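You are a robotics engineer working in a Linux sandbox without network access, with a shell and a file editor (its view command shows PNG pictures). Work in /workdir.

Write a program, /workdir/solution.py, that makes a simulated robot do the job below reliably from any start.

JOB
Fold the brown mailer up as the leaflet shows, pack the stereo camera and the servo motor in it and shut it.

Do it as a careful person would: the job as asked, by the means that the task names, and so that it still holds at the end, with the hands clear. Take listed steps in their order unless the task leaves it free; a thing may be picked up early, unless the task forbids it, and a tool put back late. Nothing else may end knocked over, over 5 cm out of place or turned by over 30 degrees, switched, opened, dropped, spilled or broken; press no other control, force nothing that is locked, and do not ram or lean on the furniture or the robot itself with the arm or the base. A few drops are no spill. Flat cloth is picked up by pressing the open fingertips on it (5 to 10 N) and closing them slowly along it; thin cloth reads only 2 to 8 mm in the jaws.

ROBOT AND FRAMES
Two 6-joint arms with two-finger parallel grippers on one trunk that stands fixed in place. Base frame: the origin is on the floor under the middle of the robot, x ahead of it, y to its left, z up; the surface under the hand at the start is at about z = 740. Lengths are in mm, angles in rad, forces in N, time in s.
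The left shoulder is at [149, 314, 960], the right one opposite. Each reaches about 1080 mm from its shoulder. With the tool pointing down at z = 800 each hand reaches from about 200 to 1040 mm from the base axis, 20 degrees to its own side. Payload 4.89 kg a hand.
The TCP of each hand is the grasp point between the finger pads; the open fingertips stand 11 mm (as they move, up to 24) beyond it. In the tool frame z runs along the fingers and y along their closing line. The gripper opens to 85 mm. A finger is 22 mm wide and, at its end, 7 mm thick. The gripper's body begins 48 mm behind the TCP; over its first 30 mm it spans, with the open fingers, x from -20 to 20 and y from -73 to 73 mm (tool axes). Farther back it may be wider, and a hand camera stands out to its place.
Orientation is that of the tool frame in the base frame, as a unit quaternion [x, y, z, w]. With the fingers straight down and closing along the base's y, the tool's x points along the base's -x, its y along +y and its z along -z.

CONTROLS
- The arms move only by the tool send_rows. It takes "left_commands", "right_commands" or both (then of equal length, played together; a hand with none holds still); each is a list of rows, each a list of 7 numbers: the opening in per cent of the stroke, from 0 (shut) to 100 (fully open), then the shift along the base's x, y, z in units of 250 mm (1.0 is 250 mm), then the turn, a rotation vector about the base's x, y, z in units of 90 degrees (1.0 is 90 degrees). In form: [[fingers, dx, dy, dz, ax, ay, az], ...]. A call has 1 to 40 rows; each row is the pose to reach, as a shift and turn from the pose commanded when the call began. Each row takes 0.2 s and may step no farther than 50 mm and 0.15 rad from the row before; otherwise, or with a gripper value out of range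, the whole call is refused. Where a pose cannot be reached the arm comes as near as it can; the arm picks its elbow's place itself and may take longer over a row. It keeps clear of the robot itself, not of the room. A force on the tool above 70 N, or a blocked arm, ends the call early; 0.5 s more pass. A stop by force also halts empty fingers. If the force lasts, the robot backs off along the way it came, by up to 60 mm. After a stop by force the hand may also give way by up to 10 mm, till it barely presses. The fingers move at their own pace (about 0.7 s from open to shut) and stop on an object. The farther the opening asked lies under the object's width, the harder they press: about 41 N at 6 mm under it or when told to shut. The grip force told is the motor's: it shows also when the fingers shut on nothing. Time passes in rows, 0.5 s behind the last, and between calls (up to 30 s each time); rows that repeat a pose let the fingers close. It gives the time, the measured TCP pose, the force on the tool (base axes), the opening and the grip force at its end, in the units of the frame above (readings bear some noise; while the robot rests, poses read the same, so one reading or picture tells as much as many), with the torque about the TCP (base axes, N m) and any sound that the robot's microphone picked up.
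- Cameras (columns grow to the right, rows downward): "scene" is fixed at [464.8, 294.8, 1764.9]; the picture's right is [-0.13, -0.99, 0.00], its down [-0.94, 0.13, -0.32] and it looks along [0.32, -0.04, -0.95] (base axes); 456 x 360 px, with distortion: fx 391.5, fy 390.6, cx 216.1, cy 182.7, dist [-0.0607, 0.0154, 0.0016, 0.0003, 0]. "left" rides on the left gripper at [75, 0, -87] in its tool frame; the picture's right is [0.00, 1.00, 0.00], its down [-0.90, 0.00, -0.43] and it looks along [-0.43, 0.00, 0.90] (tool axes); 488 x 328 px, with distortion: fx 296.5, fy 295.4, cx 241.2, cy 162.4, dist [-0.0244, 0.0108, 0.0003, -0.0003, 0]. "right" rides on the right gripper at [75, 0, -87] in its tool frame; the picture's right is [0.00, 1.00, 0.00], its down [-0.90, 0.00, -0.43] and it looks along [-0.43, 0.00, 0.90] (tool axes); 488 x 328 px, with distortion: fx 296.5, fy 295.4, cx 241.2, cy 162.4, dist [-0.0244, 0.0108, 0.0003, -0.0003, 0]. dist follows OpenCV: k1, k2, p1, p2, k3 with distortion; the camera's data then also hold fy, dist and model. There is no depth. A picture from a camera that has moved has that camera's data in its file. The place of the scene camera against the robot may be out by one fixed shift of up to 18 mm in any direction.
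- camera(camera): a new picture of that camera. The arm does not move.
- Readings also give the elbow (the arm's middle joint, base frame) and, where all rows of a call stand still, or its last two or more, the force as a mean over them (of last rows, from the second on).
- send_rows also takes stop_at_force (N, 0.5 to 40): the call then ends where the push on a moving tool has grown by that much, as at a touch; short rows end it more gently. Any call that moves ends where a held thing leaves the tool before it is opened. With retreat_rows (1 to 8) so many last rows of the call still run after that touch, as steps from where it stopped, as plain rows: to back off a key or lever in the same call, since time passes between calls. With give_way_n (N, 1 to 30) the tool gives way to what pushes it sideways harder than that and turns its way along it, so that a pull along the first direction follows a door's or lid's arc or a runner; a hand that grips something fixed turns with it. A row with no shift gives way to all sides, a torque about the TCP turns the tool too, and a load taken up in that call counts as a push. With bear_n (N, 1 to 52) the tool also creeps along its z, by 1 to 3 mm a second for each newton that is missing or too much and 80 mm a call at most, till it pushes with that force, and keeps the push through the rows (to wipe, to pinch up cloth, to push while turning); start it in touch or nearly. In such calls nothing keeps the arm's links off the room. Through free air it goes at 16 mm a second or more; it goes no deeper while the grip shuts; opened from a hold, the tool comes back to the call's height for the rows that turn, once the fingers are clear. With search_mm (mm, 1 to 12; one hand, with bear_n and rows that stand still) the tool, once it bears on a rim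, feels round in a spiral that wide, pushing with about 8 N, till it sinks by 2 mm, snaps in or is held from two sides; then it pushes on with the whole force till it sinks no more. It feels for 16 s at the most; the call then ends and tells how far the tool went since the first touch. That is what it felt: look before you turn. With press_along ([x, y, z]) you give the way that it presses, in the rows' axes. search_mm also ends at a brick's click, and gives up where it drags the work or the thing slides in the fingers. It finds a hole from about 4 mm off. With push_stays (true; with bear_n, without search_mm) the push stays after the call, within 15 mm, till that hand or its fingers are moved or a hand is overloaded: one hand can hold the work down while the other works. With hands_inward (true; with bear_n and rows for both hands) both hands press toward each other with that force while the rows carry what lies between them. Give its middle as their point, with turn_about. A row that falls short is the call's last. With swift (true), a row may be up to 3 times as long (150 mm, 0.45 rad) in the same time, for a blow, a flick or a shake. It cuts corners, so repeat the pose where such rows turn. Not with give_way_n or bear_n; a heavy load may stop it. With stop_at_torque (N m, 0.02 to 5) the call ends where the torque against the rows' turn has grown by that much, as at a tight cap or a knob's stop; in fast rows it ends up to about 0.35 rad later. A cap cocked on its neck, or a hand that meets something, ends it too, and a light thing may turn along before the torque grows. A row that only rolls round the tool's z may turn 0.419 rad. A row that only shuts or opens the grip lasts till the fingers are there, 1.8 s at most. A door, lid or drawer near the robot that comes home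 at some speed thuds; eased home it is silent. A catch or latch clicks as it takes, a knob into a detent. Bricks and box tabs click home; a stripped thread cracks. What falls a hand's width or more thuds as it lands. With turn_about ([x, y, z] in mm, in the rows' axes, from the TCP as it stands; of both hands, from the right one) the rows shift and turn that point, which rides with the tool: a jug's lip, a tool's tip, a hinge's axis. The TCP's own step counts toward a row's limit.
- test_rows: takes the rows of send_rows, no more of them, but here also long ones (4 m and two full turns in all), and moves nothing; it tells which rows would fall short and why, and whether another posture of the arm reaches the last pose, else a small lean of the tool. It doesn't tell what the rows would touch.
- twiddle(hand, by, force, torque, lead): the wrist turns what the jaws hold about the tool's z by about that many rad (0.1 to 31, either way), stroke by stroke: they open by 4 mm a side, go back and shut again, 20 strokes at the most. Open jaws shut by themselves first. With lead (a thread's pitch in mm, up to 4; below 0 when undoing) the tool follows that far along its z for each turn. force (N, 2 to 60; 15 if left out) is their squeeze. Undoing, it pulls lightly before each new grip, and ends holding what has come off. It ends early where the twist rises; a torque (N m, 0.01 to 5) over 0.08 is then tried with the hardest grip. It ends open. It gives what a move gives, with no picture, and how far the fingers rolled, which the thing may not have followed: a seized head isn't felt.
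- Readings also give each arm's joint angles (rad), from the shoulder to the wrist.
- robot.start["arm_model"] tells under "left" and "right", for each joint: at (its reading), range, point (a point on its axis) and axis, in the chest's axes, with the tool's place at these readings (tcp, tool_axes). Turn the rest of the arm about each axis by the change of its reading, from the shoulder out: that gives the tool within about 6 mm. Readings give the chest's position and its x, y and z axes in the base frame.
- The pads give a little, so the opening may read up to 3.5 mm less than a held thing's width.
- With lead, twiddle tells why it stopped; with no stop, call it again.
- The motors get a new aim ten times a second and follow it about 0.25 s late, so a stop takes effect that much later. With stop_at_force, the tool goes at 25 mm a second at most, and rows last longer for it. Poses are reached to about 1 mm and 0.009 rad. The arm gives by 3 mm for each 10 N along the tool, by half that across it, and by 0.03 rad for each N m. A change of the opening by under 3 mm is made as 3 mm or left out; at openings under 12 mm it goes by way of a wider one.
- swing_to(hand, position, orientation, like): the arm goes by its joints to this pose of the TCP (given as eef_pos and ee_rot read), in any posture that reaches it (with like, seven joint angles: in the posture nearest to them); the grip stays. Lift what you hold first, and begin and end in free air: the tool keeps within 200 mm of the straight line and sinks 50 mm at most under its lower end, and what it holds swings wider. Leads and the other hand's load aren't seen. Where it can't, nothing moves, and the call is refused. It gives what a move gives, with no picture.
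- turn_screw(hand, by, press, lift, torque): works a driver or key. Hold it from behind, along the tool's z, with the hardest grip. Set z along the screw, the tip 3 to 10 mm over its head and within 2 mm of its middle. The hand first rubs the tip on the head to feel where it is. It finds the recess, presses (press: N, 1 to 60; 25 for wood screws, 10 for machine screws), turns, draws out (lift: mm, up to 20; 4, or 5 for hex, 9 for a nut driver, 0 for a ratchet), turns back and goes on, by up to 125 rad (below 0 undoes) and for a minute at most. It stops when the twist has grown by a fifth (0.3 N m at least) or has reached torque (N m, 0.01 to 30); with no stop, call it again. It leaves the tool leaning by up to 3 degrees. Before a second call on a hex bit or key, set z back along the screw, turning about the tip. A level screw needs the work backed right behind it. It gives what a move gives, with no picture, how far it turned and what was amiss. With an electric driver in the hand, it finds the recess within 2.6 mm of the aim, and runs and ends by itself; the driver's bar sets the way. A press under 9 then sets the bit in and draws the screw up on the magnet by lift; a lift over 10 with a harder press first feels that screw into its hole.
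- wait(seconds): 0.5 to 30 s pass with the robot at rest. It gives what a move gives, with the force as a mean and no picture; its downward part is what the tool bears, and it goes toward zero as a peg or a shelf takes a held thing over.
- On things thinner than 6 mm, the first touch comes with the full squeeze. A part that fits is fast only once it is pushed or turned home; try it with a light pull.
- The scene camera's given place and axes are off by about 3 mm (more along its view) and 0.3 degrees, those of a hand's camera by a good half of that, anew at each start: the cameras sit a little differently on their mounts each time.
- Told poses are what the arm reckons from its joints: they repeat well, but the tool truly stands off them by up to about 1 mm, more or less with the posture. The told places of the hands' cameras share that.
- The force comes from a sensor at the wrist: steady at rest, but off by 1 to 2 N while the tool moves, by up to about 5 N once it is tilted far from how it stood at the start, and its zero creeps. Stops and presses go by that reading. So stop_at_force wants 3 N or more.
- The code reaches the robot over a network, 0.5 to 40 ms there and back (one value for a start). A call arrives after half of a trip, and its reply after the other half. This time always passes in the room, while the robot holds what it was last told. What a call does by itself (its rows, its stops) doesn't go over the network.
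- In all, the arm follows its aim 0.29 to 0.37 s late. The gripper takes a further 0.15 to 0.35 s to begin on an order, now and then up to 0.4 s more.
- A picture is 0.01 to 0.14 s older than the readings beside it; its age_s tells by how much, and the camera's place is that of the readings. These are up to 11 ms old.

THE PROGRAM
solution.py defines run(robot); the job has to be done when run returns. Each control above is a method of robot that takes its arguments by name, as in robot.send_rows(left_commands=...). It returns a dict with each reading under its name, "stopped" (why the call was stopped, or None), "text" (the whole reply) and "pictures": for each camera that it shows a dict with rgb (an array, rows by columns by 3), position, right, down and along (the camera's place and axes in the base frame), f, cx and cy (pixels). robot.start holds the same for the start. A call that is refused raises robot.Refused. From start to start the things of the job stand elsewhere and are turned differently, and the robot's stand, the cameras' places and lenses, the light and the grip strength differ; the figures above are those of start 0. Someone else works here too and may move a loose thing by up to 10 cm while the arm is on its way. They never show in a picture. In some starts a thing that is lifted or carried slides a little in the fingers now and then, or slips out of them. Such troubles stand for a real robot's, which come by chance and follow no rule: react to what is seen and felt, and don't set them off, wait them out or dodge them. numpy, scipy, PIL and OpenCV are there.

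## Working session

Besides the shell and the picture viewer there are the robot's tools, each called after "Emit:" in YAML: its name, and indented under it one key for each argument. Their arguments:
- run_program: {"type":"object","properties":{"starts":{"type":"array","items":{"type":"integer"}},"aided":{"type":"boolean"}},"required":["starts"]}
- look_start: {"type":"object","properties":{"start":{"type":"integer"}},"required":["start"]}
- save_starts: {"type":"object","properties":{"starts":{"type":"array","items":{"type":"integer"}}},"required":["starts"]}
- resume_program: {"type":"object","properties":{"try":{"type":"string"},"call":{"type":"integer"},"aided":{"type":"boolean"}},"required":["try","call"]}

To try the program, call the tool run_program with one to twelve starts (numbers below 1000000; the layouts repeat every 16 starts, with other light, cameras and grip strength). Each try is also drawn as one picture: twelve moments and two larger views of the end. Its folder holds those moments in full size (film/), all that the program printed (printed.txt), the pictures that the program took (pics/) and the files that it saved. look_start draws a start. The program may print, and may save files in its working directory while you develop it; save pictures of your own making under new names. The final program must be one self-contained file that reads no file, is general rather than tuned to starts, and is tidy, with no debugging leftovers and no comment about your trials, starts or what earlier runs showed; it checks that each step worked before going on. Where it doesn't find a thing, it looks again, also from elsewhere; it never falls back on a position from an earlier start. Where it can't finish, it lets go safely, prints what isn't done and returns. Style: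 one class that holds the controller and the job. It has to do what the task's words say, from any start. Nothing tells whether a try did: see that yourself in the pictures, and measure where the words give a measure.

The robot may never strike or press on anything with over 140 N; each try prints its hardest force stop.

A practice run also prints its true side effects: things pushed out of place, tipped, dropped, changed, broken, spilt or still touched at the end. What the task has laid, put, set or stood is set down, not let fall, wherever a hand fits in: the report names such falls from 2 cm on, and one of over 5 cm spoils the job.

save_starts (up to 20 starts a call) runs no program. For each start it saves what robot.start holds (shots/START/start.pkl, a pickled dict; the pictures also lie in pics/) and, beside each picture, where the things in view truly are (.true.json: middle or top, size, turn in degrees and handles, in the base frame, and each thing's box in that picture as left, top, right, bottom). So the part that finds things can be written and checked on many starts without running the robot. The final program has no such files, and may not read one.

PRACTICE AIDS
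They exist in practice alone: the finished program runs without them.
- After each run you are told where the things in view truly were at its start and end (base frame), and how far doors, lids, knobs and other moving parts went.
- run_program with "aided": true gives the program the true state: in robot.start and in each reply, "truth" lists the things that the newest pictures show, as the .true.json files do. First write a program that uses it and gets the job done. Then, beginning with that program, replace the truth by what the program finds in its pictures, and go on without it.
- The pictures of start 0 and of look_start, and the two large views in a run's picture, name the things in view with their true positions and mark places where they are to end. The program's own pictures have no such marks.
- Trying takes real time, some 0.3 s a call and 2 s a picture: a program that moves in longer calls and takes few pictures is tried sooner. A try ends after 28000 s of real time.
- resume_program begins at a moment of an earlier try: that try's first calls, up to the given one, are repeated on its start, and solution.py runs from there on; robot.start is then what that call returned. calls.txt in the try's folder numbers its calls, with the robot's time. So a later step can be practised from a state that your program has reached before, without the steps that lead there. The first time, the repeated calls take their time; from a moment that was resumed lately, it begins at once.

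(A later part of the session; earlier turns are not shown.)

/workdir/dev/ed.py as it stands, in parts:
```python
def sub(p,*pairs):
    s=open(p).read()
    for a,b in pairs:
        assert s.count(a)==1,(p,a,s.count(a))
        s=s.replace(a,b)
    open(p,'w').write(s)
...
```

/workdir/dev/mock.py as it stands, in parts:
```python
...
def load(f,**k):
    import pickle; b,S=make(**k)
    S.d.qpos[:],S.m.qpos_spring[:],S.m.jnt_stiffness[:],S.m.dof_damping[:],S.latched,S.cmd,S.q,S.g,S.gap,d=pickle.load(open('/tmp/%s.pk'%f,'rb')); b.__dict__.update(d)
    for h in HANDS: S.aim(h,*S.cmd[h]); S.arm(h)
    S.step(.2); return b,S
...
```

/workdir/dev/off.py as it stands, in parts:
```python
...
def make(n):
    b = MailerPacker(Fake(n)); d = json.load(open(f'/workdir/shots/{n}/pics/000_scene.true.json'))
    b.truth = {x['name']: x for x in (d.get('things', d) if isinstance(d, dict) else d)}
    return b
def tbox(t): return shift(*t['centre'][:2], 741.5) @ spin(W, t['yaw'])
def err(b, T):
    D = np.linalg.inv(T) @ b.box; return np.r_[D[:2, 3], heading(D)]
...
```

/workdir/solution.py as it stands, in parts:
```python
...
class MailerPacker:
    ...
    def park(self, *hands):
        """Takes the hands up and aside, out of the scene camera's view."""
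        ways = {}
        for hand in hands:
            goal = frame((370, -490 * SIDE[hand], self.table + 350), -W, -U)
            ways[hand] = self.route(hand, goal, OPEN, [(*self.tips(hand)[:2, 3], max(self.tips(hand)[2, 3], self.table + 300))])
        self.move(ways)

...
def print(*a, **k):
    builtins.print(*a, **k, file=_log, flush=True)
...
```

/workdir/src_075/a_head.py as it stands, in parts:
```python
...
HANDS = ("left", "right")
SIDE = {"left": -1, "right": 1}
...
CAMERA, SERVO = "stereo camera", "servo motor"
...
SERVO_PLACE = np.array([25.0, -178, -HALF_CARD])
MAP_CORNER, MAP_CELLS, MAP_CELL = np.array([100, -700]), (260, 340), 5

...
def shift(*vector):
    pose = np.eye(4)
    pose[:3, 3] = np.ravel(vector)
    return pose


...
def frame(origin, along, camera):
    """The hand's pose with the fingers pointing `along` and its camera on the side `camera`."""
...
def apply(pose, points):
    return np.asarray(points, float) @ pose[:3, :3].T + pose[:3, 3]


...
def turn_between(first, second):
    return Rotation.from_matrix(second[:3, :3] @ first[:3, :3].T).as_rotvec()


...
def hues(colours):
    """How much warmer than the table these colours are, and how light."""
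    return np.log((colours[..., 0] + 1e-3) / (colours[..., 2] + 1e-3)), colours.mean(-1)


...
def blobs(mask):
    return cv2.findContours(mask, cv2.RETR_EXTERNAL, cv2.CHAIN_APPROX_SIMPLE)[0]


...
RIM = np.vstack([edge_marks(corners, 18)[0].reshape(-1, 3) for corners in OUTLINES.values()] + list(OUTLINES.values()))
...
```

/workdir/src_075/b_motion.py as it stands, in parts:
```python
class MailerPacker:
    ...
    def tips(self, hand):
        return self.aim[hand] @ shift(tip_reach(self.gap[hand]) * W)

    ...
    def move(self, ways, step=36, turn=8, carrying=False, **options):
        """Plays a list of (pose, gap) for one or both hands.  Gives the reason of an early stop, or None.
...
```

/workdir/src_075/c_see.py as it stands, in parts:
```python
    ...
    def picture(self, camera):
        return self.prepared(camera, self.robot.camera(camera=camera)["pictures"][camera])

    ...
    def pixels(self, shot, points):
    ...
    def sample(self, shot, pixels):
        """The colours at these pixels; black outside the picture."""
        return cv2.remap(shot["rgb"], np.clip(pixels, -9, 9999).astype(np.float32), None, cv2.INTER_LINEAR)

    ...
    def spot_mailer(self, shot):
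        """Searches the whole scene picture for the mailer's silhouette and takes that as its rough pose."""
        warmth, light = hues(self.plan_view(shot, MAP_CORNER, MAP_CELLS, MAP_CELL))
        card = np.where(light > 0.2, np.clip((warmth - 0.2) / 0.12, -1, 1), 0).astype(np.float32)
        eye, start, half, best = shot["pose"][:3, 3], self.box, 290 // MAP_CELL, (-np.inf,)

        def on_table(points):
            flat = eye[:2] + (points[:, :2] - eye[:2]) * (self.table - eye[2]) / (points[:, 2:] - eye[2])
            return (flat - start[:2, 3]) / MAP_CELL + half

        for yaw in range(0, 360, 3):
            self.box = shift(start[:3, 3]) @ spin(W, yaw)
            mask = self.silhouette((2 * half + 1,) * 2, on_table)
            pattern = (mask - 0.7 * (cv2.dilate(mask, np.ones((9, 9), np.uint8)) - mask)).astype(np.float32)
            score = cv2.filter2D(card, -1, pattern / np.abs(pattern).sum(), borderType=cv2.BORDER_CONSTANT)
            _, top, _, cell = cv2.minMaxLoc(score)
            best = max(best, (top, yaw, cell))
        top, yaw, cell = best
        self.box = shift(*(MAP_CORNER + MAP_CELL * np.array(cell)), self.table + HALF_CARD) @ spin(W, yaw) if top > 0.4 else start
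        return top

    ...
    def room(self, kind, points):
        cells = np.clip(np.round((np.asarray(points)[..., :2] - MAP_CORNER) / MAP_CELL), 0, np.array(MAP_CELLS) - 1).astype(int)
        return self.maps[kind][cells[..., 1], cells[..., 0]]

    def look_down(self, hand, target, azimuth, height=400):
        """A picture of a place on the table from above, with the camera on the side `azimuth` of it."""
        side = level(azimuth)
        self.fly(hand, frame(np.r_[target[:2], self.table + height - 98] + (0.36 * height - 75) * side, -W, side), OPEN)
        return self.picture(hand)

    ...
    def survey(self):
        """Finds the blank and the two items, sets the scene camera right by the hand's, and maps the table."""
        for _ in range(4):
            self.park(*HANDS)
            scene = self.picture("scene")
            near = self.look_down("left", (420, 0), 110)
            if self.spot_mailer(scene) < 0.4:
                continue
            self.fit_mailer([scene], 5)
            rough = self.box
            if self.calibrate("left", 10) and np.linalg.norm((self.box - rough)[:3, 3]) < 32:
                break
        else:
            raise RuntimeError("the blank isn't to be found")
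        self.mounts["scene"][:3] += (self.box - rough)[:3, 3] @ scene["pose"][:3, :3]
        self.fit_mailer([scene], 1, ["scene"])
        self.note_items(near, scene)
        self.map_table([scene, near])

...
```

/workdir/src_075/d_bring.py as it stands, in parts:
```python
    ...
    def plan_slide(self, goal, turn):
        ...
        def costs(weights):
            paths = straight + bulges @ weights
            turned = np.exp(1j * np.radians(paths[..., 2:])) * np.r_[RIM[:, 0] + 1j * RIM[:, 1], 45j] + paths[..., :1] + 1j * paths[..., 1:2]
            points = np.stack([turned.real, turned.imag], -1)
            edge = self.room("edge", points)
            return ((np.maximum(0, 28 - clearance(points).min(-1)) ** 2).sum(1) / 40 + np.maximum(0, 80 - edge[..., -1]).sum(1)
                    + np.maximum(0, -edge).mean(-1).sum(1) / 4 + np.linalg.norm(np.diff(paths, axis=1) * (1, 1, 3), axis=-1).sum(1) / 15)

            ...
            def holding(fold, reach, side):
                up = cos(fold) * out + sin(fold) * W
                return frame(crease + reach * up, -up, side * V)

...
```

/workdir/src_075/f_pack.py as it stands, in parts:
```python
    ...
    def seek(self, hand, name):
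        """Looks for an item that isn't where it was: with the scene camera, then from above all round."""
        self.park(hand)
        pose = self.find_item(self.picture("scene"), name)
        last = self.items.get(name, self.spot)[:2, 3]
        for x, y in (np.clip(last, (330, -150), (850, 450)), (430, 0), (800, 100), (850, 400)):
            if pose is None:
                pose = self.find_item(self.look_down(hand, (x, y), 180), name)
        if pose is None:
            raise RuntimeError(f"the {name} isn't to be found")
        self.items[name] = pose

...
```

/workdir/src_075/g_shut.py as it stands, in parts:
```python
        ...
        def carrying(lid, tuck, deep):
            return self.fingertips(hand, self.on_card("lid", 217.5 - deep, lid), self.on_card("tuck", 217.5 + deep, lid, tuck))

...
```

```bash
cd /workdir; python3 - <<'E'
exec(open('/workdir/dev/ed.py').read())
sub('src/a_head.py',('MAP_CORNER, MAP_CELLS','LOOKOUTS = ((420, 0), (800, 100), (850, 400))\nMAP_CORNER, MAP_CELLS'))
sub('src/c_see.py',('''        for _ in range(4):
            self.park(*HANDS)
            scene = self.picture("scene")
            near = self.look_down("left", (420, 0), 110)
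            if self.spot_mailer(scene) < 0.4:
                continue
''','''        for place in 2 * LOOKOUTS[1:]:
            self.park(*HANDS)
            scene = self.picture("scene")
            near = self.look_down("left", LOOKOUTS[0], 110)
            if self.spot_mailer(scene) < 0.4 and self.spot_mailer(self.look_down("left", place, 180)) < 0.4:
                continue
'''),('Searches the whole scene picture for','Searches a whole picture for'))
sub('src/f_pack.py',('(430, 0), (800, 100), (850, 400)):','*LOOKOUTS):'))
E
python3 - <<'E'
exec(open('/workdir/dev/off.py').read())
for run in ('075_start42','075_start44','075_start51'):
  for k in (6,8):
    d=pickle.load(open('/workdir/runs/%s/look_%03d.pk'%(run,k),'rb'))
    b=make(0); sh=dict(d['shot']); sh['rgb']=sh['rgb'].astype(np.float32)
    top=b.spot_mailer(sh); print(run,k,d['camera'],'%.2f'%top,err(b,tbox(d['truth']['brown mailer'])))
E
python3 dev/build.py; python3 -m pyflakes solution.py 2>/dev/null; wc solution.py; awk '{ if (length($0)>140) c++ } END {print c" long lines"}' solution.py; grep -n -i -E "truth|debug|trial|start[0-9]|open\(" solution.py
```

```text
075_start42 6 left 0.83 [-4.8  1.6 -1. ]
075_start42 8 left 0.77 [-1.9 -2.5 -1. ]
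075_start44 6 left 0.85 [-7.  -1.1 -2. ]
075_start44 8 left 0.84 [2.9 4.1 1. ]
075_start51 6 left 0.83 [0. 0. 1.]
075_start51 8 left 0.84 [0. 0. 1.]
 1412  9509 76995 solution.py
11 long lines
663:            trials = mean + spread * random.standard_normal((60, 3, 3))
664:            best = trials[np.argsort(costs(trials))[:10]]
```

```bash
cd /workdir; grep -n -E '^.{136,}$' src/*.py | cut -c1-220; python3 - <<'E'
import ast,re
s=open('/workdir/solution.py').read(); t=ast.parse(s)
for n in ast.walk(t):
    if isinstance(n,ast.FunctionDef) and len(re.findall(r'\b'+n.name+r'\b',s))<2: print('unused',n.name)
for n in t.body:
    if isinstance(n,ast.Assign):
        for x in ast.walk(n.targets[0]):
            if isinstance(x,ast.Name) and len(re.findall(r'\b'+x.id+r'\b',s))<2: print('unused',x.id)
E
```

```text
src/a_head.py:22:ITEM_OUTLINES = {name: np.array([(x, y, 0), (-x, y, 0), (-x, -y, 0), (x, -y, 0)]) for name, x, y in ((CAMERA, 45, 17), (SERVO, 27, 22))}
src/b_motion.py:140:        if "out of reach" not in self.now["text"] and (np.linalg.norm(off[:3, 3]) > 1.6 or np.linalg.norm(turn_between(off, np.eye(4))) > 0.02):
src/b_motion.py:176:        body = np.vstack([apply(tips, [(0, 0, 0), (0, 50, -75), (0, -50, -75), (82, 0, -124), (0, 0, -160), (0, 0, -242)]), points[3:5]])
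src/b_motion.py:179:        return np.sum(low * np.maximum(0, radius + 15 - self.room("tall", body))) + max(0, 280 - np.linalg.norm((points[5] - points[0])[:2]))
src/c_see.py:82:            at, ahead, above, outside = (self.pixels(shot, apply(pose, points + step)) for step in (0, np.cross(W, outward), W, outward))
src/c_see.py:156:        mask = (warmth > 0.55) & (green > 0.44) & (green < 0.72) & (light > 0.25) if name == SERVO else (warmth < -0.55) & (light > 0.06)
src/c_see.py:193:        tall = cv2.drawContours(np.zeros_like(bare), [blob for blob in blobs(things) if cv2.contourArea(blob) * MAP_CELL ** 2 > 25000], -1, 1, -1)
src/c_see.py:194:        self.maps = {name: MAP_CELL * (cv2.distanceTransform(free, cv2.DIST_L2, 5) - cv2.distanceTransform(1 - free, cv2.DIST_L2, 5)).clip(-200, 200)
src/d_bring.py:32:            turned = np.exp(1j * np.radians(paths[..., 2:])) * np.r_[RIM[:, 0] + 1j * RIM[:, 1], 45j] + paths[..., :1] + 1j * paths[..., 1:2]
src/d_bring.py:36:                    + np.maximum(0, -edge).mean(-1).sum(1) / 4 + np.linalg.norm(np.diff(paths, axis=1) * (1, 1, 3), axis=-1).sum(1) / 15)
src/d_bring.py:73:                scoop = [self.box @ holding(fold, reach, side) for fold, reach in ((43, length + 45), (43, length - 25), (59, length - 11))]
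src/f_pack.py:97:        cost = (np.maximum(0, np.linalg.norm(places - shoulder, axis=1) - 820) + np.maximum(0, 310 - np.linalg.norm(places - self.box[:2, 3], axis=1))
src/f_pack.py:104:        warmth, light = hues(self.sample(shot, self.pixels(shot, apply(self.tips(hand), [[(x, y, 2.5) for x in reach] for y in (-8, 0, 8)]))))
src/f_pack.py:113:        return max(((u, v) for u in (34, -34) for v in (4, 22, -14)), key=lambda place: min(52, np.linalg.norm(taken - place, axis=1).min()))
src/g_shut.py:61:        return self.box @ frame((back + front) / 2 - 15 * SIDE[hand] * U, np.cross(U, front - back), SIDE[hand] * U), np.linalg.norm(front - back)
src/g_shut.py:80:        self.move({hand: [folding(tuck, min(60, 60 - 0.45 * (tuck - 90))) for tuck in range(30, 121, 5)] + [carrying(0, 120, 41.5)] * 3})
src/g_shut.py:82:        self.move({hand: [carrying(lid, tuck, 27) for lid, tuck in ((55, 120), (58, 119), (61, 117), (64, 114), (67, 110), (70, 106), (72, 103))]}, step=4)
src/h_job.py:80:                self.move({hand: [(shift((self.table - self.tips(hand)[2, 3]) * W) @ self.tips(hand), self.gap[hand])]}, step=5, stop_at_force=5)
unused __init__
```

```bash
cd /workdir; python3 - <<'E'
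exec(open('/workdir/dev/ed.py').read())
sub('src/a_head.py',('(x, -y, 0)]) for name, x, y in','(x, -y, 0)])\n                 for name, x, y in'))
sub('src/b_motion.py',
 ('''        if "out of reach" not in self.now["text"] and (np.linalg.norm(off[:3, 3]) > 1.6 or np.linalg.norm(turn_between(off, np.eye(4))) > 0.02):
''','''        astray = np.linalg.norm(off[:3, 3]) > 1.6 or np.linalg.norm(turn_between(off, np.eye(4))) > 0.02
        if astray and "out of reach" not in self.now["text"]:
'''),
 ('''        body = np.vstack([apply(tips, [(0, 0, 0), (0, 50, -75), (0, -50, -75), (82, 0, -124), (0, 0, -160), (0, 0, -242)]), points[3:5]])
''','''        gripper = apply(tips, [(0, 0, 0), (0, 50, -75), (0, -50, -75), (82, 0, -124), (0, 0, -160), (0, 0, -242)])
        body = np.vstack([gripper, points[3:5]])
'''),
 ('''        return np.sum(low * np.maximum(0, radius + 15 - self.room("tall", body))) + max(0, 280 - np.linalg.norm((points[5] - points[0])[:2]))
''','''        cramped = max(0, 280 - np.linalg.norm((points[5] - points[0])[:2]))
        return np.sum(low * np.maximum(0, radius + 15 - self.room("tall", body))) + cramped
'''))
sub('src/c_see.py',
 ('points + step)) for step in (0, np.cross','points + step))\n                                         for step in (0, np.cross'),
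 ('''        mask = (warmth > 0.55) & (green > 0.44) & (green < 0.72) & (light > 0.25) if name == SERVO else (warmth < -0.55) & (light > 0.06)
''','''        orange = (warmth > 0.55) & (green > 0.44) & (green < 0.72) & (light > 0.25)
        mask = orange if name == SERVO else (warmth < -0.55) & (light > 0.06)
'''),
 ('''        tall = cv2.drawContours(np.zeros_like(bare), [blob for blob in blobs(things) if cv2.contourArea(blob) * MAP_CELL ** 2 > 25000], -1, 1, -1)
        self.maps = {name: MAP_CELL * (cv2.distanceTransform(free, cv2.DIST_L2, 5) - cv2.distanceTransform(1 - free, cv2.DIST_L2, 5)).clip(-200, 200)
                     for name, free in (("edge", top), ("things", 1 - things), ("tall", 1 - tall))}
''','''        large = [blob for blob in blobs(things) if cv2.contourArea(blob) * MAP_CELL ** 2 > 25000]
        tall = cv2.drawContours(np.zeros_like(bare), large, -1, 1, -1)
        for name, free in (("edge", top), ("things", 1 - things), ("tall", 1 - tall)):
            inside, outside = (cv2.distanceTransform(mask, cv2.DIST_L2, 5) for mask in (free, 1 - free))
            self.maps[name] = MAP_CELL * (inside - outside).clip(-200, 200)
'''))
sub('src/d_bring.py',
 ('''            turned = np.exp(1j * np.radians(paths[..., 2:])) * np.r_[RIM[:, 0] + 1j * RIM[:, 1], 45j] + paths[..., :1] + 1j * paths[..., 1:2]
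''','''            rim_and_middle = np.r_[RIM[:, 0] + 1j * RIM[:, 1], 45j]
            turned = np.exp(1j * np.radians(paths[..., 2:])) * rim_and_middle + paths[..., :1] + 1j * paths[..., 1:2]
'''),
 ('''            edge = self.room("edge", points)
''','''            edge, length = self.room("edge", points), np.linalg.norm(np.diff(paths, axis=1) * (1, 1, 3), axis=-1).sum(1)
'''),
 ('sum(1) / 4 + np.linalg.norm(np.diff(paths, axis=1) * (1, 1, 3), axis=-1).sum(1) / 15)','sum(1) / 4 + length / 15)'),
 ('trials = mean','guesses = mean'),('trials[np.argsort(costs(trials))','guesses[np.argsort(costs(guesses))'),
 ('holding(fold, reach, side) for fold, reach in','holding(fold, reach, side)\n                         for fold, reach in'))
sub('src/f_pack.py',
 ('axis=1) - 820) + np.maximum(0, 310','axis=1) - 820)\n                + np.maximum(0, 310'),
 ('''        warmth, light = hues(self.sample(shot, self.pixels(shot, apply(self.tips(hand), [[(x, y, 2.5) for x in reach] for y in (-8, 0, 8)]))))
''','''        lines = apply(self.tips(hand), [[(x, y, 2.5) for x in reach] for y in (-8, 0, 8)])
        warmth, light = hues(self.sample(shot, self.pixels(shot, lines)))
'''),
 ('''        return max(((u, v) for u in (34, -34) for v in (4, 22, -14)), key=''','''        places = [(u, v) for u in (34, -34) for v in (4, 22, -14)]
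        return max(places, key='''))
sub('src/g_shut.py',
 ('''        return self.box @ frame((back + front) / 2 - 15 * SIDE[hand] * U, np.cross(U, front - back), SIDE[hand] * U), np.linalg.norm(front - back)
''','''        side = SIDE[hand] * U
        return self.box @ frame((back + front) / 2 - 15 * side, np.cross(U, front - back), side), np.linalg.norm(front - back)
'''),
 ('range(30, 121, 5)] + [carrying','range(30, 121, 5)]\n                   + [carrying'),
 ('''        self.move({hand: [carrying(lid, tuck, 27) for lid, tuck in ((55, 120), (58, 119), (61, 117), (64, 114), (67, 110), (70, 106), (72, 103))]}, step=4)
''','''        self.move({hand: [carrying(lid, tuck, 27) for lid, tuck in (
            (55, 120), (58, 119), (61, 117), (64, 114), (67, 110), (70, 106), (72, 103))]}, step=4)
'''))
sub('src/h_job.py',
 ('''                self.move({hand: [(shift((self.table - self.tips(hand)[2, 3]) * W) @ self.tips(hand), self.gap[hand])]}, step=5, stop_at_force=5)
''','''                down = shift((self.table - self.tips(hand)[2, 3]) * W) @ self.tips(hand)
                self.move({hand: [(down, self.gap[hand])]}, step=5, stop_at_force=5)
'''))
E
python3 dev/build.py; python3 dev/v_plan.py "[0,4,6]" ; python3 dev/v_plan2.py 069_start38 | head -5; diff <(cat src_075/*.py) solution.py | grep -c '^[<>]'; grep -c -E '^.{136,}$' solution.py; python3 -c "import pyflakes" ; tail -5 solution.py
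```

```text
0 [540.  -5.] 66 right inner -1.0 -1.0 31 clear 32 mid 126 1.6s
4 [420.  15.] 67 right inner -1.0 -1.0 31 clear 25 mid 165 3.1s
6 [590.  90.] 205 right inner 1.0 1.0 23 clear 18 mid 140 3.0s
069_start38 box [767.5 108.6] 80 spot [430.   5.]
    left wing 291 1.0 1.0 31
    left wing 322 1.0 -1.0 31
    right inner 200 1.0 1.0 21
    right inner 201 1.0 1.0 19
72
0
        self.stand_back()


def run(robot):
    MailerPacker(robot).work()Traceback (most recent call last):
  File "<string>", line 1, in <module>
    import pyflakes
ModuleNotFoundError: No module named 'pyflakes'
```

Emit:
run_program:
  starts: [1001,2002,3003,4004,5005,6006,7007,8008,9009,1210,1315,1413]

```text
start 1001: the program ran to its end; ended at 807 s after 324 calls; force stops 0; side effects: none; picture: runs/076_start1001/film.png
truly, at the start (base frame, mm): brown mailer middle [781.0, 338.0, 741.0], turned 175.0 degrees; stereo camera middle [985.0, 553.0, 750.0], turned -99.0 degrees; brown mailer inside top [780.0, 334.0, 743.0], turned 175.0 degrees; servo motor middle [546.0, 72.0, 749.0], turned 86.0 degrees; brown mailer right inner wall middle [598.0, 353.0, 741.0], turned to 0.0 degrees (shut 90.0, open 0.0); brown mailer right wall top middle [630.0, 350.0, 741.0], turned to 0.0 degrees (shut 90.0, open 0.0); brown mailer right front ear middle [679.0, 429.0, 741.0], turned to -0.0 degrees (shut 90.0, open 0.0); brown mailer right outer wall middle [663.0, 348.0, 741.0], turned to -0.0 degrees (shut 90.0, open 0.0); brown mailer right lid wing middle [669.0, 181.0, 741.0], turned to 0.0 degrees (shut 90.0, open 0.0); brown mailer right back ear middle [666.0, 265.0, 741.0], turned to 0.0 degrees (shut 90.0, open 0.0); brown mailer tuck flap middle [761.0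, 95.0, 741.0], turned to -0.0 degrees (shut 90.0, open 0.0)
truly, at the end (base frame, mm): 
truly, parts that move: brown mailer right inner wall turns from 90 (shut) to 0 (open) degrees: 0 at the start, 0 to 140.6 on the way, 90.4 at the end; brown mailer right wall top turns from 90 (shut) to 0 (open) degrees: 0 at the start, -2 to 90.6 on the way, 89 at the end; brown mailer right front ear turns from 90 (shut) to 0 (open) degrees: -0 at the start, -0 to 137.5 on the way, 89.5 at the end; brown mailer right outer wall turns from 90 (shut) to 0 (open) degrees: -0 at the start, -0.1 to 90.4 on the way, 89.5 at the end; brown mailer right lid wing turns from 90 (shut) to 0 (open) degrees: 0 at the start, -0.6 to 168 on the way, 94.1 at the end; brown mailer right back ear turns from 90 (shut) to 0 (open) degrees: 0 at the start, 0 to 137.4 on the way, 89.5 at the end; brown mailer tuck flap turns from 90 (shut) to 0 (open) degrees: -0 at the start, -0 to 119.8 on the way, 88.1 at the end; brown mailer front wall turns from 90 (shut) to 0 (open) degrees: 0 at the start, 0 to 123.2 on the way, 89.3 at the end
The mailer is folded, packed and shut.

start 2002: the program ran to its end; ended at 810 s after 332 calls; force stops 0; side effects: none; picture: runs/076_start2002/film.png
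truly, at the start (base frame, mm): brown mailer middle [777.0, 317.0, 741.0], turned -136.0 degrees; stereo camera middle [956.0, 545.0, 750.0], turned 59.0 degrees; brown mailer inside top [779.0, 314.0, 743.0], turned -136.0 degrees; servo motor middle [584.0, 56.0, 749.0], turned 21.0 degrees; brown mailer right front ear middle [641.0, 301.0, 741.0], turned to -0.0 degrees (shut 90.0, open 0.0); brown mailer front wall middle [719.0, 377.0, 741.0], turned to -0.0 degrees (shut 90.0, open 0.0); brown mailer right inner wall middle [645.0, 190.0, 741.0], turned to 0.0 degrees (shut 90.0, open 0.0); brown mailer right wall top middle [668.0, 212.0, 741.0], turned to 0.0 degrees (shut 90.0, open 0.0); brown mailer right outer wall middle [692.0, 235.0, 741.0], turned to -0.0 degrees (shut 90.0, open 0.0); brown mailer right back ear middle [756.0, 183.0, 741.0], turned to 0.0 degrees (shut 90.0, open 0.0); brown mailer right lid wing middle [821.0, 130.0, 741.0], turned to 0.0 degrees (shut 90.0, open 0.0); brown mailer left front ear middle [797.0, 452.0, 741.0], turned to -0.0 degrees (shut 90.0, open 0.0)
truly, at the end (base frame, mm): 
truly, parts that move: brown mailer right front ear turns from 90 (shut) to 0 (open) degrees: -0 at the start, -0 to 134.6 on the way, 89.5 at the end; brown mailer front wall turns from 90 (shut) to 0 (open) degrees: -0 at the start, -0 to 123.6 on the way, 89.3 at the end; brown mailer right inner wall turns from 90 (shut) to 0 (open) degrees: 0 at the start, 0 to 140.9 on the way, 89.9 at the end; brown mailer right wall top turns from 90 (shut) to 0 (open) degrees: 0 at the start, -1.8 to 91.1 on the way, 89.5 at the end; brown mailer right outer wall turns from 90 (shut) to 0 (open) degrees: -0 at the start, -0.2 to 90.5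 on the way, 89.5 at the end; brown mailer right back ear turns from 90 (shut) to 0 (open) degrees: 0 at the start, 0 to 135.4 on the way, 89.5 at the end; brown mailer right lid wing turns from 90 (shut) to 0 (open) degrees: 0 at the start, -0.1 to 167 on the way, 93.5 at the end; brown mailer left front ear turns from 90 (shut) to 0 (open) degrees: -0 at the start, -0 to 137 on the way, 90 at the end
The mailer is folded, packed and shut.

start 3003: the program ran to its end; ended at 829 s after 334 calls; force stops 0; side effects: none; picture: runs/076_start3003/film.png
truly, at the start (base frame, mm): brown mailer middle [726.0, 93.0, 741.0], turned -52.0 degrees; stereo camera middle [968.0, -101.0, 750.0], turned -35.0 degrees; brown mailer inside top [730.0, 95.0, 743.0], turned -52.0 degrees; servo motor middle [513.0, 191.0, 749.0], turned 97.0 degrees; mailer leaflet middle [787.0, -260.0, 873.0], turned 180.0 degrees; brown mailer right front ear middle [730.0, -44.0, 741.0], turned to -0.0 degrees (shut 90.0, open 0.0); brown mailer front wall middle [661.0, 41.0, 741.0], turned to 0.0 degrees (shut 90.0, open 0.0); brown mailer left inner wall middle [613.0, 236.0, 741.0], turned to 0.0 degrees (shut 90.0, open 0.0); stapler arm middle [309.0, -340.0, 781.0], turned to -0.0 degrees (shut 0.0, open 9.0); brown mailer left wall top middle [633.0, 211.0, 741.0], turned to 0.0 degrees (shut 90.0, open 0.0); brown mailer left front ear middle [595.0, 127.0, 741.0], turned to -0.0 degrees (shut 90.0, open 0.0); brown mailer left outer wall middle [653.0, 185.0, 741.0], turned to -0.0 degrees (shut 90.0, open 0.0); stapler middle [310.0, -340.0, 756.0], turned 160.0 degrees; brown mailer right outer wall middle [800.0, 0.0, 741.0], turned to -0.0 degrees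 (shut 90.0, open 0.0); brown mailer right wall top middle [820.0, -26.0, 741.0], turned to 0.0 degrees (shut 90.0, open 0.0); brown mailer left back ear middle [723.0, 229.0, 741.0], turned to 0.0 degrees (shut 90.0, open 0.0)
truly, at the end (base frame, mm): stapler arm middle [309.0, -340.0, 781.0], turned to -0.0 degrees (shut 0.0, open 9.0); stapler middle [310.0, -340.0, 756.0], turned 160.0 degrees
truly, parts that move: brown mailer right front ear turns from 90 (shut) to 0 (open) degrees: -0 at the start, -0 to 136 on the way, 89.5 at the end; brown mailer front wall turns from 90 (shut) to 0 (open) degrees: 0 at the start, 0 to 123 on the way, 89.3 at the end; brown mailer left inner wall turns from 90 (shut) to 0 (open) degrees: 0 at the start, 0 to 139 on the way, 87.9 at the end; stapler arm turns from 0 (shut) to 9 (open) degrees: -0 at the start, -0 to -0 on the way, -0 at the end; brown mailer left wall top turns from 90 (shut) to 0 (open) degrees: 0 at the start, -2.4 to 93.1 on the way, 91.4 at the end; brown mailer left front ear turns from 90 (shut) to 0 (open) degrees: -0 at the start, -0 to 136.6 on the way, 89.8 at the end; brown mailer left outer wall turns from 90 (shut) to 0 (open) degrees: -0 at the start, -0.2 to 90.5 on the way, 89.5 at the end; brown mailer right outer wall turns from 90 (shut) to 0 (open) degrees: -0 at the start, -0.1 to 90.5 on the way, 89.5 at the end
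The mailer is folded, packed and shut.

start 4004: the program ran to its end; ended at 812 s after 329 calls; force stops 0; side effects: none; picture: runs/076_start4004/film.png
truly, at the start (base frame, mm): brown mailer middle [715.0, 139.0, 741.0], turned 159.0 degrees; stereo camera middle [1025.0, 137.0, 750.0], turned 119.0 degrees; brown mailer inside top [713.0, 136.0, 743.0], turned 159.0 degrees; servo motor middle [448.0, 20.0, 749.0], turned -177.0 degrees; mailer leaflet middle [776.0, -250.0, 873.0], turned -179.0 degrees; brown mailer tuck flap middle [626.0, -88.0, 741.0], turned to -0.0 degrees (shut 90.0, open 0.0); brown mailer lid middle [654.0, -15.0, 741.0], turned to -0.0 degrees (shut 90.0, open 0.0); brown mailer left lid wing middle [746.0, -51.0, 741.0], turned to 0.0 degrees (shut 90.0, open 0.0); brown mailer right lid wing middle [562.0, 21.0, 741.0], turned to 0.0 degrees (shut 90.0, open 0.0); brown mailer right inner wall middle [544.0, 206.0, 741.0], turned to 0.0 degrees (shut 90.0, open 0.0); brown mailer back wall middle [684.0, 61.0, 741.0], turned to -0.0 degrees (shut 90.0, open 0.0); brown mailer right front ear middle [643.0, 255.0, 741.0], turned to -0.0 degrees (shut 90.0, open 0.0); brown mailer right wall top middle [574.0, 194.0, 741.0], turned to 0.0 degrees (shut 90.0, open 0.0); brown mailer left back ear middle [786.0, 23.0, 741.0], turned to 0.0 degrees (shut 90.0, open 0.0); brown mailer right back ear middle [583.0, 102.0, 741.0], turned to 0.0 degrees (shut 90.0, open 0.0); brown mailer right outer wall middle [605.0, 182.0, 741.0], turned to -0.0 degrees (shut 90.0, open 0.0)
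truly, at the end (base frame, mm): stapler arm middle [309.0, -339.0, 781.0], turned to -0.0 degrees (shut 0.0, open 9.0); stapler middle [310.0, -340.0, 756.0], turned 160.0 degrees
truly, parts that move: brown mailer tuck flap turns from 90 (shut) to 0 (open) degrees: -0 at the start, -0 to 119.1 on the way, 88.2 at the end; brown mailer lid turns from 90 (shut) to 0 (open) degrees: -0 at the start, -16 to 91.4 on the way, 91.3 at the end; brown mailer left lid wing turns from 90 (shut) to 0 (open) degrees: 0 at the start, -1.3 to 172 on the way, 96.1 at the end; brown mailer right lid wing turns from 90 (shut) to 0 (open) degrees: 0 at the start, -1.5 to 168.8 on the way, 95 at the end; brown mailer right inner wall turns from 90 (shut) to 0 (open) degrees: 0 at the start, 0 to 140.9 on the way, 87.5 at the end; brown mailer back wall turns from 90 (shut) to 0 (open) degrees: -0 at the start, -0.3 to 127.7 on the way, 91.1 at the end; brown mailer right front ear turns from 90 (shut) to 0 (open) degrees: -0 at the start, -0 to 134.5 on the way, 89.5 at the end; brown mailer right wall top turns from 90 (shut) to 0 (open) degrees: 0 at the start, -1.8 to 93.4 on the way, 91.8 at the end
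The mailer is folded, packed and shut.

start 5005: the program ran to its end; ended at 826 s after 330 calls; force stops 0; side effects: none; picture: runs/076_start5005/film.png
truly, at the start (base frame, mm): brown mailer middle [780.0, 277.0, 741.0], turned -123.0 degrees; stereo camera middle [1096.0, 340.0, 750.0], turned 52.0 degrees; brown mailer inside top [784.0, 275.0, 743.0], turned -123.0 degrees; servo motor middle [568.0, 99.0, 749.0], turned -38.0 degrees; brown mailer left front ear middle [770.0, 413.0, 741.0], turned to -0.0 degrees (shut 90.0, open 0.0); brown mailer right inner wall middle [681.0, 123.0, 741.0], turned to 0.0 degrees (shut 90.0, open 0.0); brown mailer front wall middle [710.0, 322.0, 741.0], turned to 0.0 degrees (shut 90.0, open 0.0); brown mailer right wall top middle [699.0, 150.0, 741.0], turned to 0.0 degrees (shut 90.0, open 0.0); brown mailer right outer wall middle [717.0, 178.0, 741.0], turned to -0.0 degrees (shut 90.0, open 0.0); brown mailer right front ear middle [653.0, 230.0, 741.0], turned to -0.0 degrees (shut 90.0, open 0.0); brown mailer left outer wall middle [844.0, 376.0, 741.0], turned to -0.0 degrees (shut 90.0, open 0.0); brown mailer left wall top middle [862.0, 404.0, 741.0], turned to 0.0 degrees (shut 90.0, open 0.0); brown mailer left inner wall middle [879.0, 431.0, 741.0], turned to 0.0 degrees (shut 90.0, open 0.0); brown mailer right back ear middle [791.0, 141.0, 741.0], turned to 0.0 degrees (shut 90.0, open 0.0); brown mailer right lid wing middle [867.0, 104.0, 741.0], turned to 0.0 degrees (shut 90.0, open 0.0)
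truly, at the end (base frame, mm): 
truly, parts that move: brown mailer left front ear turns from 90 (shut) to 0 (open) degrees: -0 at the start, -0 to 136.9 on the way, 90 at the end; brown mailer right inner wall turns from 90 (shut) to 0 (open) degrees: 0 at the start, 0 to 140.3 on the way, 88.7 at the end; brown mailer front wall turns from 90 (shut) to 0 (open) degrees: 0 at the start, 0 to 123.1 on the way, 89.4 at the end; brown mailer right wall top turns from 90 (shut) to 0 (open) degrees: 0 at the start, -2 to 92.3 on the way, 90.7 at the end; brown mailer right outer wall turns from 90 (shut) to 0 (open) degrees: -0 at the start, -0.2 to 90.5 on the way, 89.5 at the end; brown mailer right front ear turns from 90 (shut) to 0 (open) degrees: -0 at the start, -0 to 137 on the way, 89.5 at the end; brown mailer left outer wall turns from 90 (shut) to 0 (open) degrees: -0 at the start, -0.3 to 90.5 on the way, 89.5 at the end; brown mailer left wall top turns from 90 (shut) to 0 (open) degrees: 0 at the start, -2.4 to 92.7 on the way, 90.7 at the end
The mailer is folded, packed and shut.

start 6006: the program ran to its end; ended at 199 s after 90 calls; force stops 0; side effects: none; picture: runs/076_start6006/film.png
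truly, at the start (base frame, mm): brown mailer middle [767.0, 108.0, 741.0], turned 80.0 degrees; stereo camera middle [1045.0, 99.0, 750.0], turned 126.0 degrees; brown mailer inside top [763.0, 109.0, 743.0], turned 80.0 degrees; servo motor middle [586.0, -41.0, 749.0], turned 45.0 degrees; brown mailer right lid wing middle [620.0, 233.0, 741.0], turned to 0.0 degrees (shut 90.0, open 0.0); mailer leaflet middle [757.0, -225.0, 873.0], turned -169.0 degrees; brown mailer right back ear middle [705.0, 229.0, 741.0], turned to 0.0 degrees (shut 90.0, open 0.0); brown mailer lid middle [604.0, 136.0, 741.0], turned to -0.0 degrees (shut 90.0, open 0.0); brown mailer tuck flap middle [527.0, 149.0, 741.0], turned to -0.0 degrees (shut 90.0, open 0.0); brown mailer right inner wall middle [798.0, 288.0, 741.0], turned to -0.0 degrees (shut 90.0, open 0.0); brown mailer right wall top middle [793.0, 257.0, 741.0], turned to -0.0 degrees (shut 90.0, open 0.0); brown mailer right outer wall middle [787.0, 224.0, 741.0], turned to -0.0 degrees (shut 90.0, open 0.0); brown mailer back wall middle [685.0, 122.0, 741.0], turned to -0.0 degrees (shut 90.0, open 0.0); brown mailer left lid wing middle [587.0, 39.0, 741.0], turned to 0.0 degrees (shut 90.0, open 0.0); brown mailer left inner wall middle [737.0, -73.0, 741.0], turned to 0.0 degrees (shut 90.0, open 0.0); brown mailer left back ear middle [668.0, 15.0, 741.0], turned to 0.0 degrees (shut 90.0, open 0.0)
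truly, at the end (base frame, mm): brown mailer middle [504.0, 60.0, 742.0], turned -32.0 degrees; stereo camera middle [1045.0, 99.0, 750.0], turned 126.0 degrees; brown mailer inside top [507.0, 63.0, 743.0], turned -32.0 degrees; servo motor middle [259.0, -9.0, 749.0], turned -90.0 degrees; stapler arm middle [309.0, -340.0, 781.0], turned to -0.0 degrees (shut 0.0, open 9.0); stapler middle [310.0, -340.0, 756.0], turned 160.0 degrees
truly, parts that move: brown mailer right lid wing turns from 90 (shut) to 0 (open) degrees: 0 at the start, 0 to 0.1 on the way, 0.1 at the end; brown mailer right back ear turns from 90 (shut) to 0 (open) degrees: 0 at the start, 0 to 0.1 on the way, 0.1 at the end; brown mailer lid turns from 90 (shut) to 0 (open) degrees: -0 at the start, -0 to 0.1 on the way, 0 at the end; brown mailer tuck flap turns from 90 (shut) to 0 (open) degrees: -0 at the start, -0 to -0 on the way, -0 at the end; brown mailer right inner wall turns from 90 (shut) to 0 (open) degrees: -0 at the start, -0 to 69.6 on the way, 38.7 at the end; brown mailer right wall top turns from 90 (shut) to 0 (open) degrees: -0 at the start, -1.2 to 7 on the way, 1.3 at the end; brown mailer right outer wall turns from 90 (shut) to 0 (open) degrees: -0 at the start, -0.2 to 0.8 on the way, 0.4 at the end; brown mailer back wall turns from 90 (shut) to 0 (open) degrees: -0 at the start, -0.1 to -0 on the way, -0 at the end
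Stopped, because the blank doesn't come along.  Not done: bring blank, fold front wall, fold back wall, fold left ears, fold right ears, raise side walls, lock right wall, lock left wall, pack camera, pack servo, fold wings, shut

start 7007: the program ran to its end; ended at 815 s after 323 calls; force stops 0; side effects: none; picture: runs/076_start7007/film.png
truly, at the start (base frame, mm): brown mailer middle [753.0, 150.0, 741.0], turned -158.0 degrees; stereo camera middle [1064.0, 169.0, 750.0], turned 90.0 degrees; brown mailer inside top [755.0, 146.0, 743.0], turned -158.0 degrees; servo motor middle [456.0, 78.0, 749.0], turned -19.0 degrees; brown mailer right lid wing middle [725.0, -41.0, 741.0], turned to 0.0 degrees (shut 90.0, open 0.0); brown mailer right inner wall middle [584.0, 80.0, 741.0], turned to 0.0 degrees (shut 90.0, open 0.0); brown mailer right back ear middle [684.0, 32.0, 741.0], turned to 0.0 degrees (shut 90.0, open 0.0); mailer leaflet middle [800.0, -266.0, 873.0], turned 180.0 degrees; brown mailer right wall top middle [613.0, 92.0, 741.0], turned to 0.0 degrees (shut 90.0, open 0.0); brown mailer right outer wall middle [644.0, 105.0, 741.0], turned to -0.0 degrees (shut 90.0, open 0.0); stapler arm middle [309.0, -340.0, 781.0], turned to -0.0 degrees (shut 0.0, open 9.0); brown mailer lid middle [816.0, -3.0, 741.0], turned to -0.0 degrees (shut 90.0, open 0.0); brown mailer front wall middle [721.0, 227.0, 741.0], turned to 0.0 degrees (shut 90.0, open 0.0); brown mailer tuck flap middle [846.0, -76.0, 741.0], turned to -0.0 degrees (shut 90.0, open 0.0); brown mailer back wall middle [785.0, 72.0, 741.0], turned to -0.0 degrees (shut 90.0, open 0.0); brown mailer left front ear middle [822.0, 267.0, 741.0], turned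 to -0.0 degrees (shut 90.0, open 0.0)
truly, at the end (base frame, mm): stapler arm middle [309.0, -340.0, 781.0], turned to -0.0 degrees (shut 0.0, open 9.0); stapler middle [310.0, -340.0, 756.0], turned 160.0 degrees
truly, parts that move: brown mailer right lid wing turns from 90 (shut) to 0 (open) degrees: 0 at the start, -0.3 to 171.9 on the way, 96.5 at the end; brown mailer right inner wall turns from 90 (shut) to 0 (open) degrees: 0 at the start, 0 to 140.8 on the way, 88.5 at the end; brown mailer right back ear turns from 90 (shut) to 0 (open) degrees: 0 at the start, 0 to 135.9 on the way, 89.5 at the end; brown mailer right wall top turns from 90 (shut) to 0 (open) degrees: 0 at the start, -2.1 to 92.6 on the way, 90.8 at the end; brown mailer right outer wall turns from 90 (shut) to 0 (open) degrees: -0 at the start, -0.2 to 90.5 on the way, 89.5 at the end; stapler arm turns from 0 (shut) to 9 (open) degrees: -0 at the start, -0 to -0 on the way, -0 at the end; brown mailer lid turns from 90 (shut) to 0 (open) degrees: -0 at the start, -17.2 to 91.5 on the way, 91.5 at the end; brown mailer front wall turns from 90 (shut) to 0 (open) degrees: 0 at the start, 0 to 123 on the way, 89.4 at the end
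The mailer is folded, packed and shut.

start 8008: the program ran to its end; ended at 840 s after 334 calls; force stops 0; side effects: none; picture: runs/076_start8008/film.png
truly, at the start (base frame, mm): brown mailer middle [763.0, 148.0, 741.0], turned 178.0 degrees; stereo camera middle [1068.0, 135.0, 750.0], turned 20.0 degrees; brown mailer inside top [763.0, 144.0, 743.0], turned 178.0 degrees; servo motor middle [489.0, 71.0, 749.0], turned -160.0 degrees; mailer leaflet middle [751.0, -244.0, 873.0], turned -174.0 degrees; brown mailer right front ear middle [657.0, 235.0, 741.0], turned to -0.0 degrees (shut 90.0, open 0.0); brown mailer front wall middle [766.0, 231.0, 741.0], turned to 0.0 degrees (shut 90.0, open 0.0); brown mailer right lid wing middle [658.0, -14.0, 741.0], turned to 0.0 degrees (shut 90.0, open 0.0); brown mailer tuck flap middle [753.0, -95.0, 741.0], turned to -0.0 degrees (shut 90.0, open 0.0); brown mailer right outer wall middle [645.0, 153.0, 741.0], turned to -0.0 degrees (shut 90.0, open 0.0); brown mailer right wall top middle [612.0, 154.0, 741.0], turned to 0.0 degrees (shut 90.0, open 0.0); brown mailer left front ear middle [875.0, 226.0, 741.0], turned to -0.0 degrees (shut 90.0, open 0.0); brown mailer lid middle [756.0, -17.0, 741.0], turned to -0.0 degrees (shut 90.0, open 0.0); brown mailer right inner wall middle [580.0, 155.0, 741.0], turned to 0.0 degrees (shut 90.0, open 0.0); brown mailer right back ear middle [651.0, 70.0, 741.0], turned to 0.0 degrees (shut 90.0, open 0.0); stapler arm middle [309.0, -339.0, 781.0], turned to -0.0 degrees (shut 0.0, open 9.0)
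truly, at the end (base frame, mm): stapler arm middle [309.0, -339.0, 781.0], turned to -0.0 degrees (shut 0.0, open 9.0); stapler middle [310.0, -340.0, 756.0], turned 160.0 degrees
truly, parts that move: brown mailer right front ear turns from 90 (shut) to 0 (open) degrees: -0 at the start, -0 to 135.8 on the way, 89.5 at the end; brown mailer front wall turns from 90 (shut) to 0 (open) degrees: 0 at the start, 0 to 122.8 on the way, 89.4 at the end; brown mailer right lid wing turns from 90 (shut) to 0 (open) degrees: 0 at the start, -0.2 to 167.6 on the way, 94.2 at the end; brown mailer tuck flap turns from 90 (shut) to 0 (open) degrees: -0 at the start, -0 to 116.8 on the way, 88.6 at the end; brown mailer right outer wall turns from 90 (shut) to 0 (open) degrees: -0 at the start, -0.2 to 90.5 on the way, 89.5 at the end; brown mailer right wall top turns from 90 (shut) to 0 (open) degrees: 0 at the start, -2.1 to 92.7 on the way, 91.1 at the end; brown mailer left front ear turns from 90 (shut) to 0 (open) degrees: -0 at the start, -0 to 138.4 on the way, 90 at the end; brown mailer lid turns from 90 (shut) to 0 (open) degrees: -0 at the start, -16.4 to 91 on the way, 91 at the end
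The mailer is folded, packed and shut.

start 9009: the program ran to its end; ended at 832 s after 328 calls; force stops 0; side effects: none; picture: runs/076_start9009/film.png
truly, at the start (base frame, mm): brown mailer middle [800.0, 327.0, 741.0], turned -157.0 degrees; stereo camera middle [956.0, 529.0, 750.0], turned -107.0 degrees; brown mailer inside top [801.0, 323.0, 743.0], turned -157.0 degrees; servo motor middle [601.0, 146.0, 749.0], turned -146.0 degrees; brown mailer right front ear middle [668.0, 361.0, 741.0], turned to -0.0 degrees (shut 90.0, open 0.0); brown mailer right lid wing middle [772.0, 136.0, 741.0], turned to 0.0 degrees (shut 90.0, open 0.0); brown mailer right inner wall middle [631.0, 256.0, 741.0], turned to 0.0 degrees (shut 90.0, open 0.0); brown mailer right wall top middle [660.0, 269.0, 741.0], turned to 0.0 degrees (shut 90.0, open 0.0); brown mailer right back ear middle [731.0, 209.0, 741.0], turned to 0.0 degrees (shut 90.0, open 0.0); brown mailer right outer wall middle [691.0, 281.0, 741.0], turned to -0.0 degrees (shut 90.0, open 0.0); brown mailer front wall middle [768.0, 404.0, 741.0], turned to 0.0 degrees (shut 90.0, open 0.0)
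truly, at the end (base frame, mm): 
truly, parts that move: brown mailer right front ear turns from 90 (shut) to 0 (open) degrees: -0 at the start, -0 to 137.9 on the way, 89.5 at the end; brown mailer right lid wing turns from 90 (shut) to 0 (open) degrees: 0 at the start, -2.3 to 169 on the way, 94.9 at the end; brown mailer right inner wall turns from 90 (shut) to 0 (open) degrees: 0 at the start, 0 to 140.9 on the way, 87.3 at the end; brown mailer right wall top turns from 90 (shut) to 0 (open) degrees: 0 at the start, -2.4 to 93.6 on the way, 92.1 at the end; brown mailer right back ear turns from 90 (shut) to 0 (open) degrees: 0 at the start, 0 to 138.4 on the way, 89.5 at the end; brown mailer right outer wall turns from 90 (shut) to 0 (open) degrees: -0 at the start, -0.2 to 90.5 on the way, 89.5 at the end; brown mailer front wall turns from 90 (shut) to 0 (open) degrees: 0 at the start, 0 to 122.7 on the way, 89.3 at the end; brown mailer back wall turns from 90 (shut) to 0 (open) degrees: -0 at the start, -0.4 to 127.4 on the way, 91.1 at the end
The mailer is folded, packed and shut.

start 1210: the program ran to its end; ended at 824 s after 327 calls; force stops 0; side effects: none; picture: runs/076_start1210/film.png
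truly, at the start (base frame, mm): brown mailer middle [761.0, 337.0, 741.0], turned -125.0 degrees; stereo camera middle [1016.0, 416.0, 750.0], turned 104.0 degrees; brown mailer inside top [764.0, 335.0, 743.0], turned -125.0 degrees; servo motor middle [583.0, 77.0, 749.0], turned 27.0 degrees; brown mailer right inner wall middle [655.0, 188.0, 741.0], turned to 0.0 degrees (shut 90.0, open 0.0); brown mailer right wall top middle [673.0, 214.0, 741.0], turned to 0.0 degrees (shut 90.0, open 0.0); brown mailer right outer wall middle [692.0, 241.0, 741.0], turned to -0.0 degrees (shut 90.0, open 0.0); brown mailer right front ear middle [631.0, 296.0, 741.0], turned to -0.0 degrees (shut 90.0, open 0.0); brown mailer right back ear middle [765.0, 201.0, 741.0], turned to 0.0 degrees (shut 90.0, open 0.0); brown mailer front wall middle [693.0, 385.0, 741.0], turned to 0.0 degrees (shut 90.0, open 0.0); brown mailer right lid wing middle [839.0, 161.0, 741.0], turned to 0.0 degrees (shut 90.0, open 0.0); brown mailer left front ear middle [757.0, 473.0, 741.0], turned to -0.0 degrees (shut 90.0, open 0.0)
truly, at the end (base frame, mm): 
truly, parts that move: brown mailer right inner wall turns from 90 (shut) to 0 (open) degrees: 0 at the start, 0 to 140.7 on the way, 89.8 at the end; brown mailer right wall top turns from 90 (shut) to 0 (open) degrees: 0 at the start, -2.5 to 91.2 on the way, 89.5 at the end; brown mailer right outer wall turns from 90 (shut) to 0 (open) degrees: -0 at the start, -0.2 to 90.5 on the way, 89.5 at the end; brown mailer right front ear turns from 90 (shut) to 0 (open) degrees: -0 at the start, -0 to 135.5 on the way, 89.5 at the end; brown mailer right back ear turns from 90 (shut) to 0 (open) degrees: 0 at the start, 0 to 136.7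 on the way, 89.5 at the end; brown mailer front wall turns from 90 (shut) to 0 (open) degrees: 0 at the start, 0 to 123 on the way, 89.3 at the end; brown mailer right lid wing turns from 90 (shut) to 0 (open) degrees: 0 at the start, -1.9 to 172 on the way, 96.5 at the end; brown mailer left front ear turns from 90 (shut) to 0 (open) degrees: -0 at the start, -0 to 137.7 on the way, 89.7 at the end
The mailer is folded, packed and shut.

start 1315: the program ran to its end; ended at 813 s after 335 calls; force stops 0; side effects: none; picture: runs/076_start1315/film.png
truly, at the start (base frame, mm): brown mailer middle [830.0, 400.0, 741.0], turned 104.0 degrees; stereo camera middle [1046.0, 585.0, 750.0], turned -145.0 degrees; brown mailer inside top [826.0, 399.0, 743.0], turned 104.0 degrees; servo motor middle [476.0, 133.0, 749.0], turned -83.0 degrees; brown mailer left lid wing middle [693.0, 264.0, 741.0], turned to 0.0 degrees (shut 90.0, open 0.0); brown mailer right lid wing middle [644.0, 455.0, 741.0], turned to 0.0 degrees (shut 90.0, open 0.0); stapler arm middle [741.0, -234.0, 781.0], turned to -0.0 degrees (shut 0.0, open 9.0); brown mailer tuck flap middle [594.0, 340.0, 741.0], turned to -0.0 degrees (shut 90.0, open 0.0); brown mailer right back ear middle [723.0, 485.0, 741.0], turned to 0.0 degrees (shut 90.0, open 0.0)
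truly, at the end (base frame, mm): brown mailer left wall top middle [476.0, 186.0, 800.0], turned to 90.7 degrees (shut 90.0, open 0.0)
truly, parts that move: brown mailer left lid wing turns from 90 (shut) to 0 (open) degrees: 0 at the start, -0.5 to 167.8 on the way, 94.2 at the end; brown mailer right lid wing turns from 90 (shut) to 0 (open) degrees: 0 at the start, 0 to 168.7 on the way, 94.5 at the end; stapler arm turns from 0 (shut) to 9 (open) degrees: -0 at the start, -0 to -0 on the way, -0 at the end; brown mailer tuck flap turns from 90 (shut) to 0 (open) degrees: -0 at the start, -0 to 119 on the way, 88.1 at the end; brown mailer right back ear turns from 90 (shut) to 0 (open) degrees: 0 at the start, 0 to 136.1 on the way, 89.5 at the end; brown mailer back wall turns from 90 (shut) to 0 (open) degrees: -0 at the start, -0.2 to 127.8 on the way, 91.1 at the end; brown mailer right outer wall turns from 90 (shut) to 0 (open) degrees: -0 at the start, -0.2 to 90.5 on the way, 89.5 at the end; brown mailer lid turns from 90 (shut) to 0 (open) degrees: -0 at the start, -16.7 to 91.5 on the way, 91.4 at the end
The mailer is folded, packed and shut.

start 1413: the program ran to its end; ended at 818 s after 322 calls; force stops 0; side effects: none; picture: runs/076_start1413/film.png
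truly, at the start (base frame, mm): brown mailer middle [798.0, 286.0, 741.0], turned -86.0 degrees; stereo camera middle [1058.0, 537.0, 750.0], turned -126.0 degrees; brown mailer inside top [802.0, 286.0, 743.0], turned -86.0 degrees; servo motor middle [604.0, 68.0, 749.0], turned -168.0 degrees; brown mailer left front ear middle [708.0, 388.0, 741.0], turned to -0.0 degrees (shut 90.0, open 0.0); brown mailer right front ear middle [724.0, 172.0, 741.0], turned to -0.0 degrees (shut 90.0, open 0.0); brown mailer right inner wall middle [811.0, 103.0, 741.0], turned to 0.0 degrees (shut 90.0, open 0.0); brown mailer left inner wall middle [785.0, 469.0, 741.0], turned to 0.0 degrees (shut 90.0, open 0.0); brown mailer left wall top middle [787.0, 436.0, 741.0], turned to 0.0 degrees (shut 90.0, open 0.0); brown mailer right wall top middle [809.0, 135.0, 741.0], turned to 0.0 degrees (shut 90.0, open 0.0)
truly, at the end (base frame, mm): 
truly, parts that move: brown mailer left front ear turns from 90 (shut) to 0 (open) degrees: -0 at the start, -0 to 137 on the way, 90 at the end; brown mailer right front ear turns from 90 (shut) to 0 (open) degrees: -0 at the start, -0 to 136.4 on the way, 89.5 at the end; brown mailer right inner wall turns from 90 (shut) to 0 (open) degrees: 0 at the start, 0 to 140.9 on the way, 89.2 at the end; brown mailer left inner wall turns from 90 (shut) to 0 (open) degrees: 0 at the start, 0 to 140.4 on the way, 88 at the end; brown mailer left wall top turns from 90 (shut) to 0 (open) degrees: 0 at the start, -2.6 to 93.1 on the way, 91.3 at the end; brown mailer right wall top turns from 90 (shut) to 0 (open) degrees: 0 at the start, -1.5 to 91.7 on the way, 90.1 at the end; brown mailer left outer wall turns from 90 (shut) to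 0 (open) degrees: -0 at the start, -0.4 to 90.5 on the way, 89.5 at the end; brown mailer left back ear turns from 90 (shut) to 0 (open) degrees: 0 at the start, -1.7 to 136.2 on the way, 90 at the end
The mailer is folded, packed and shut.
```

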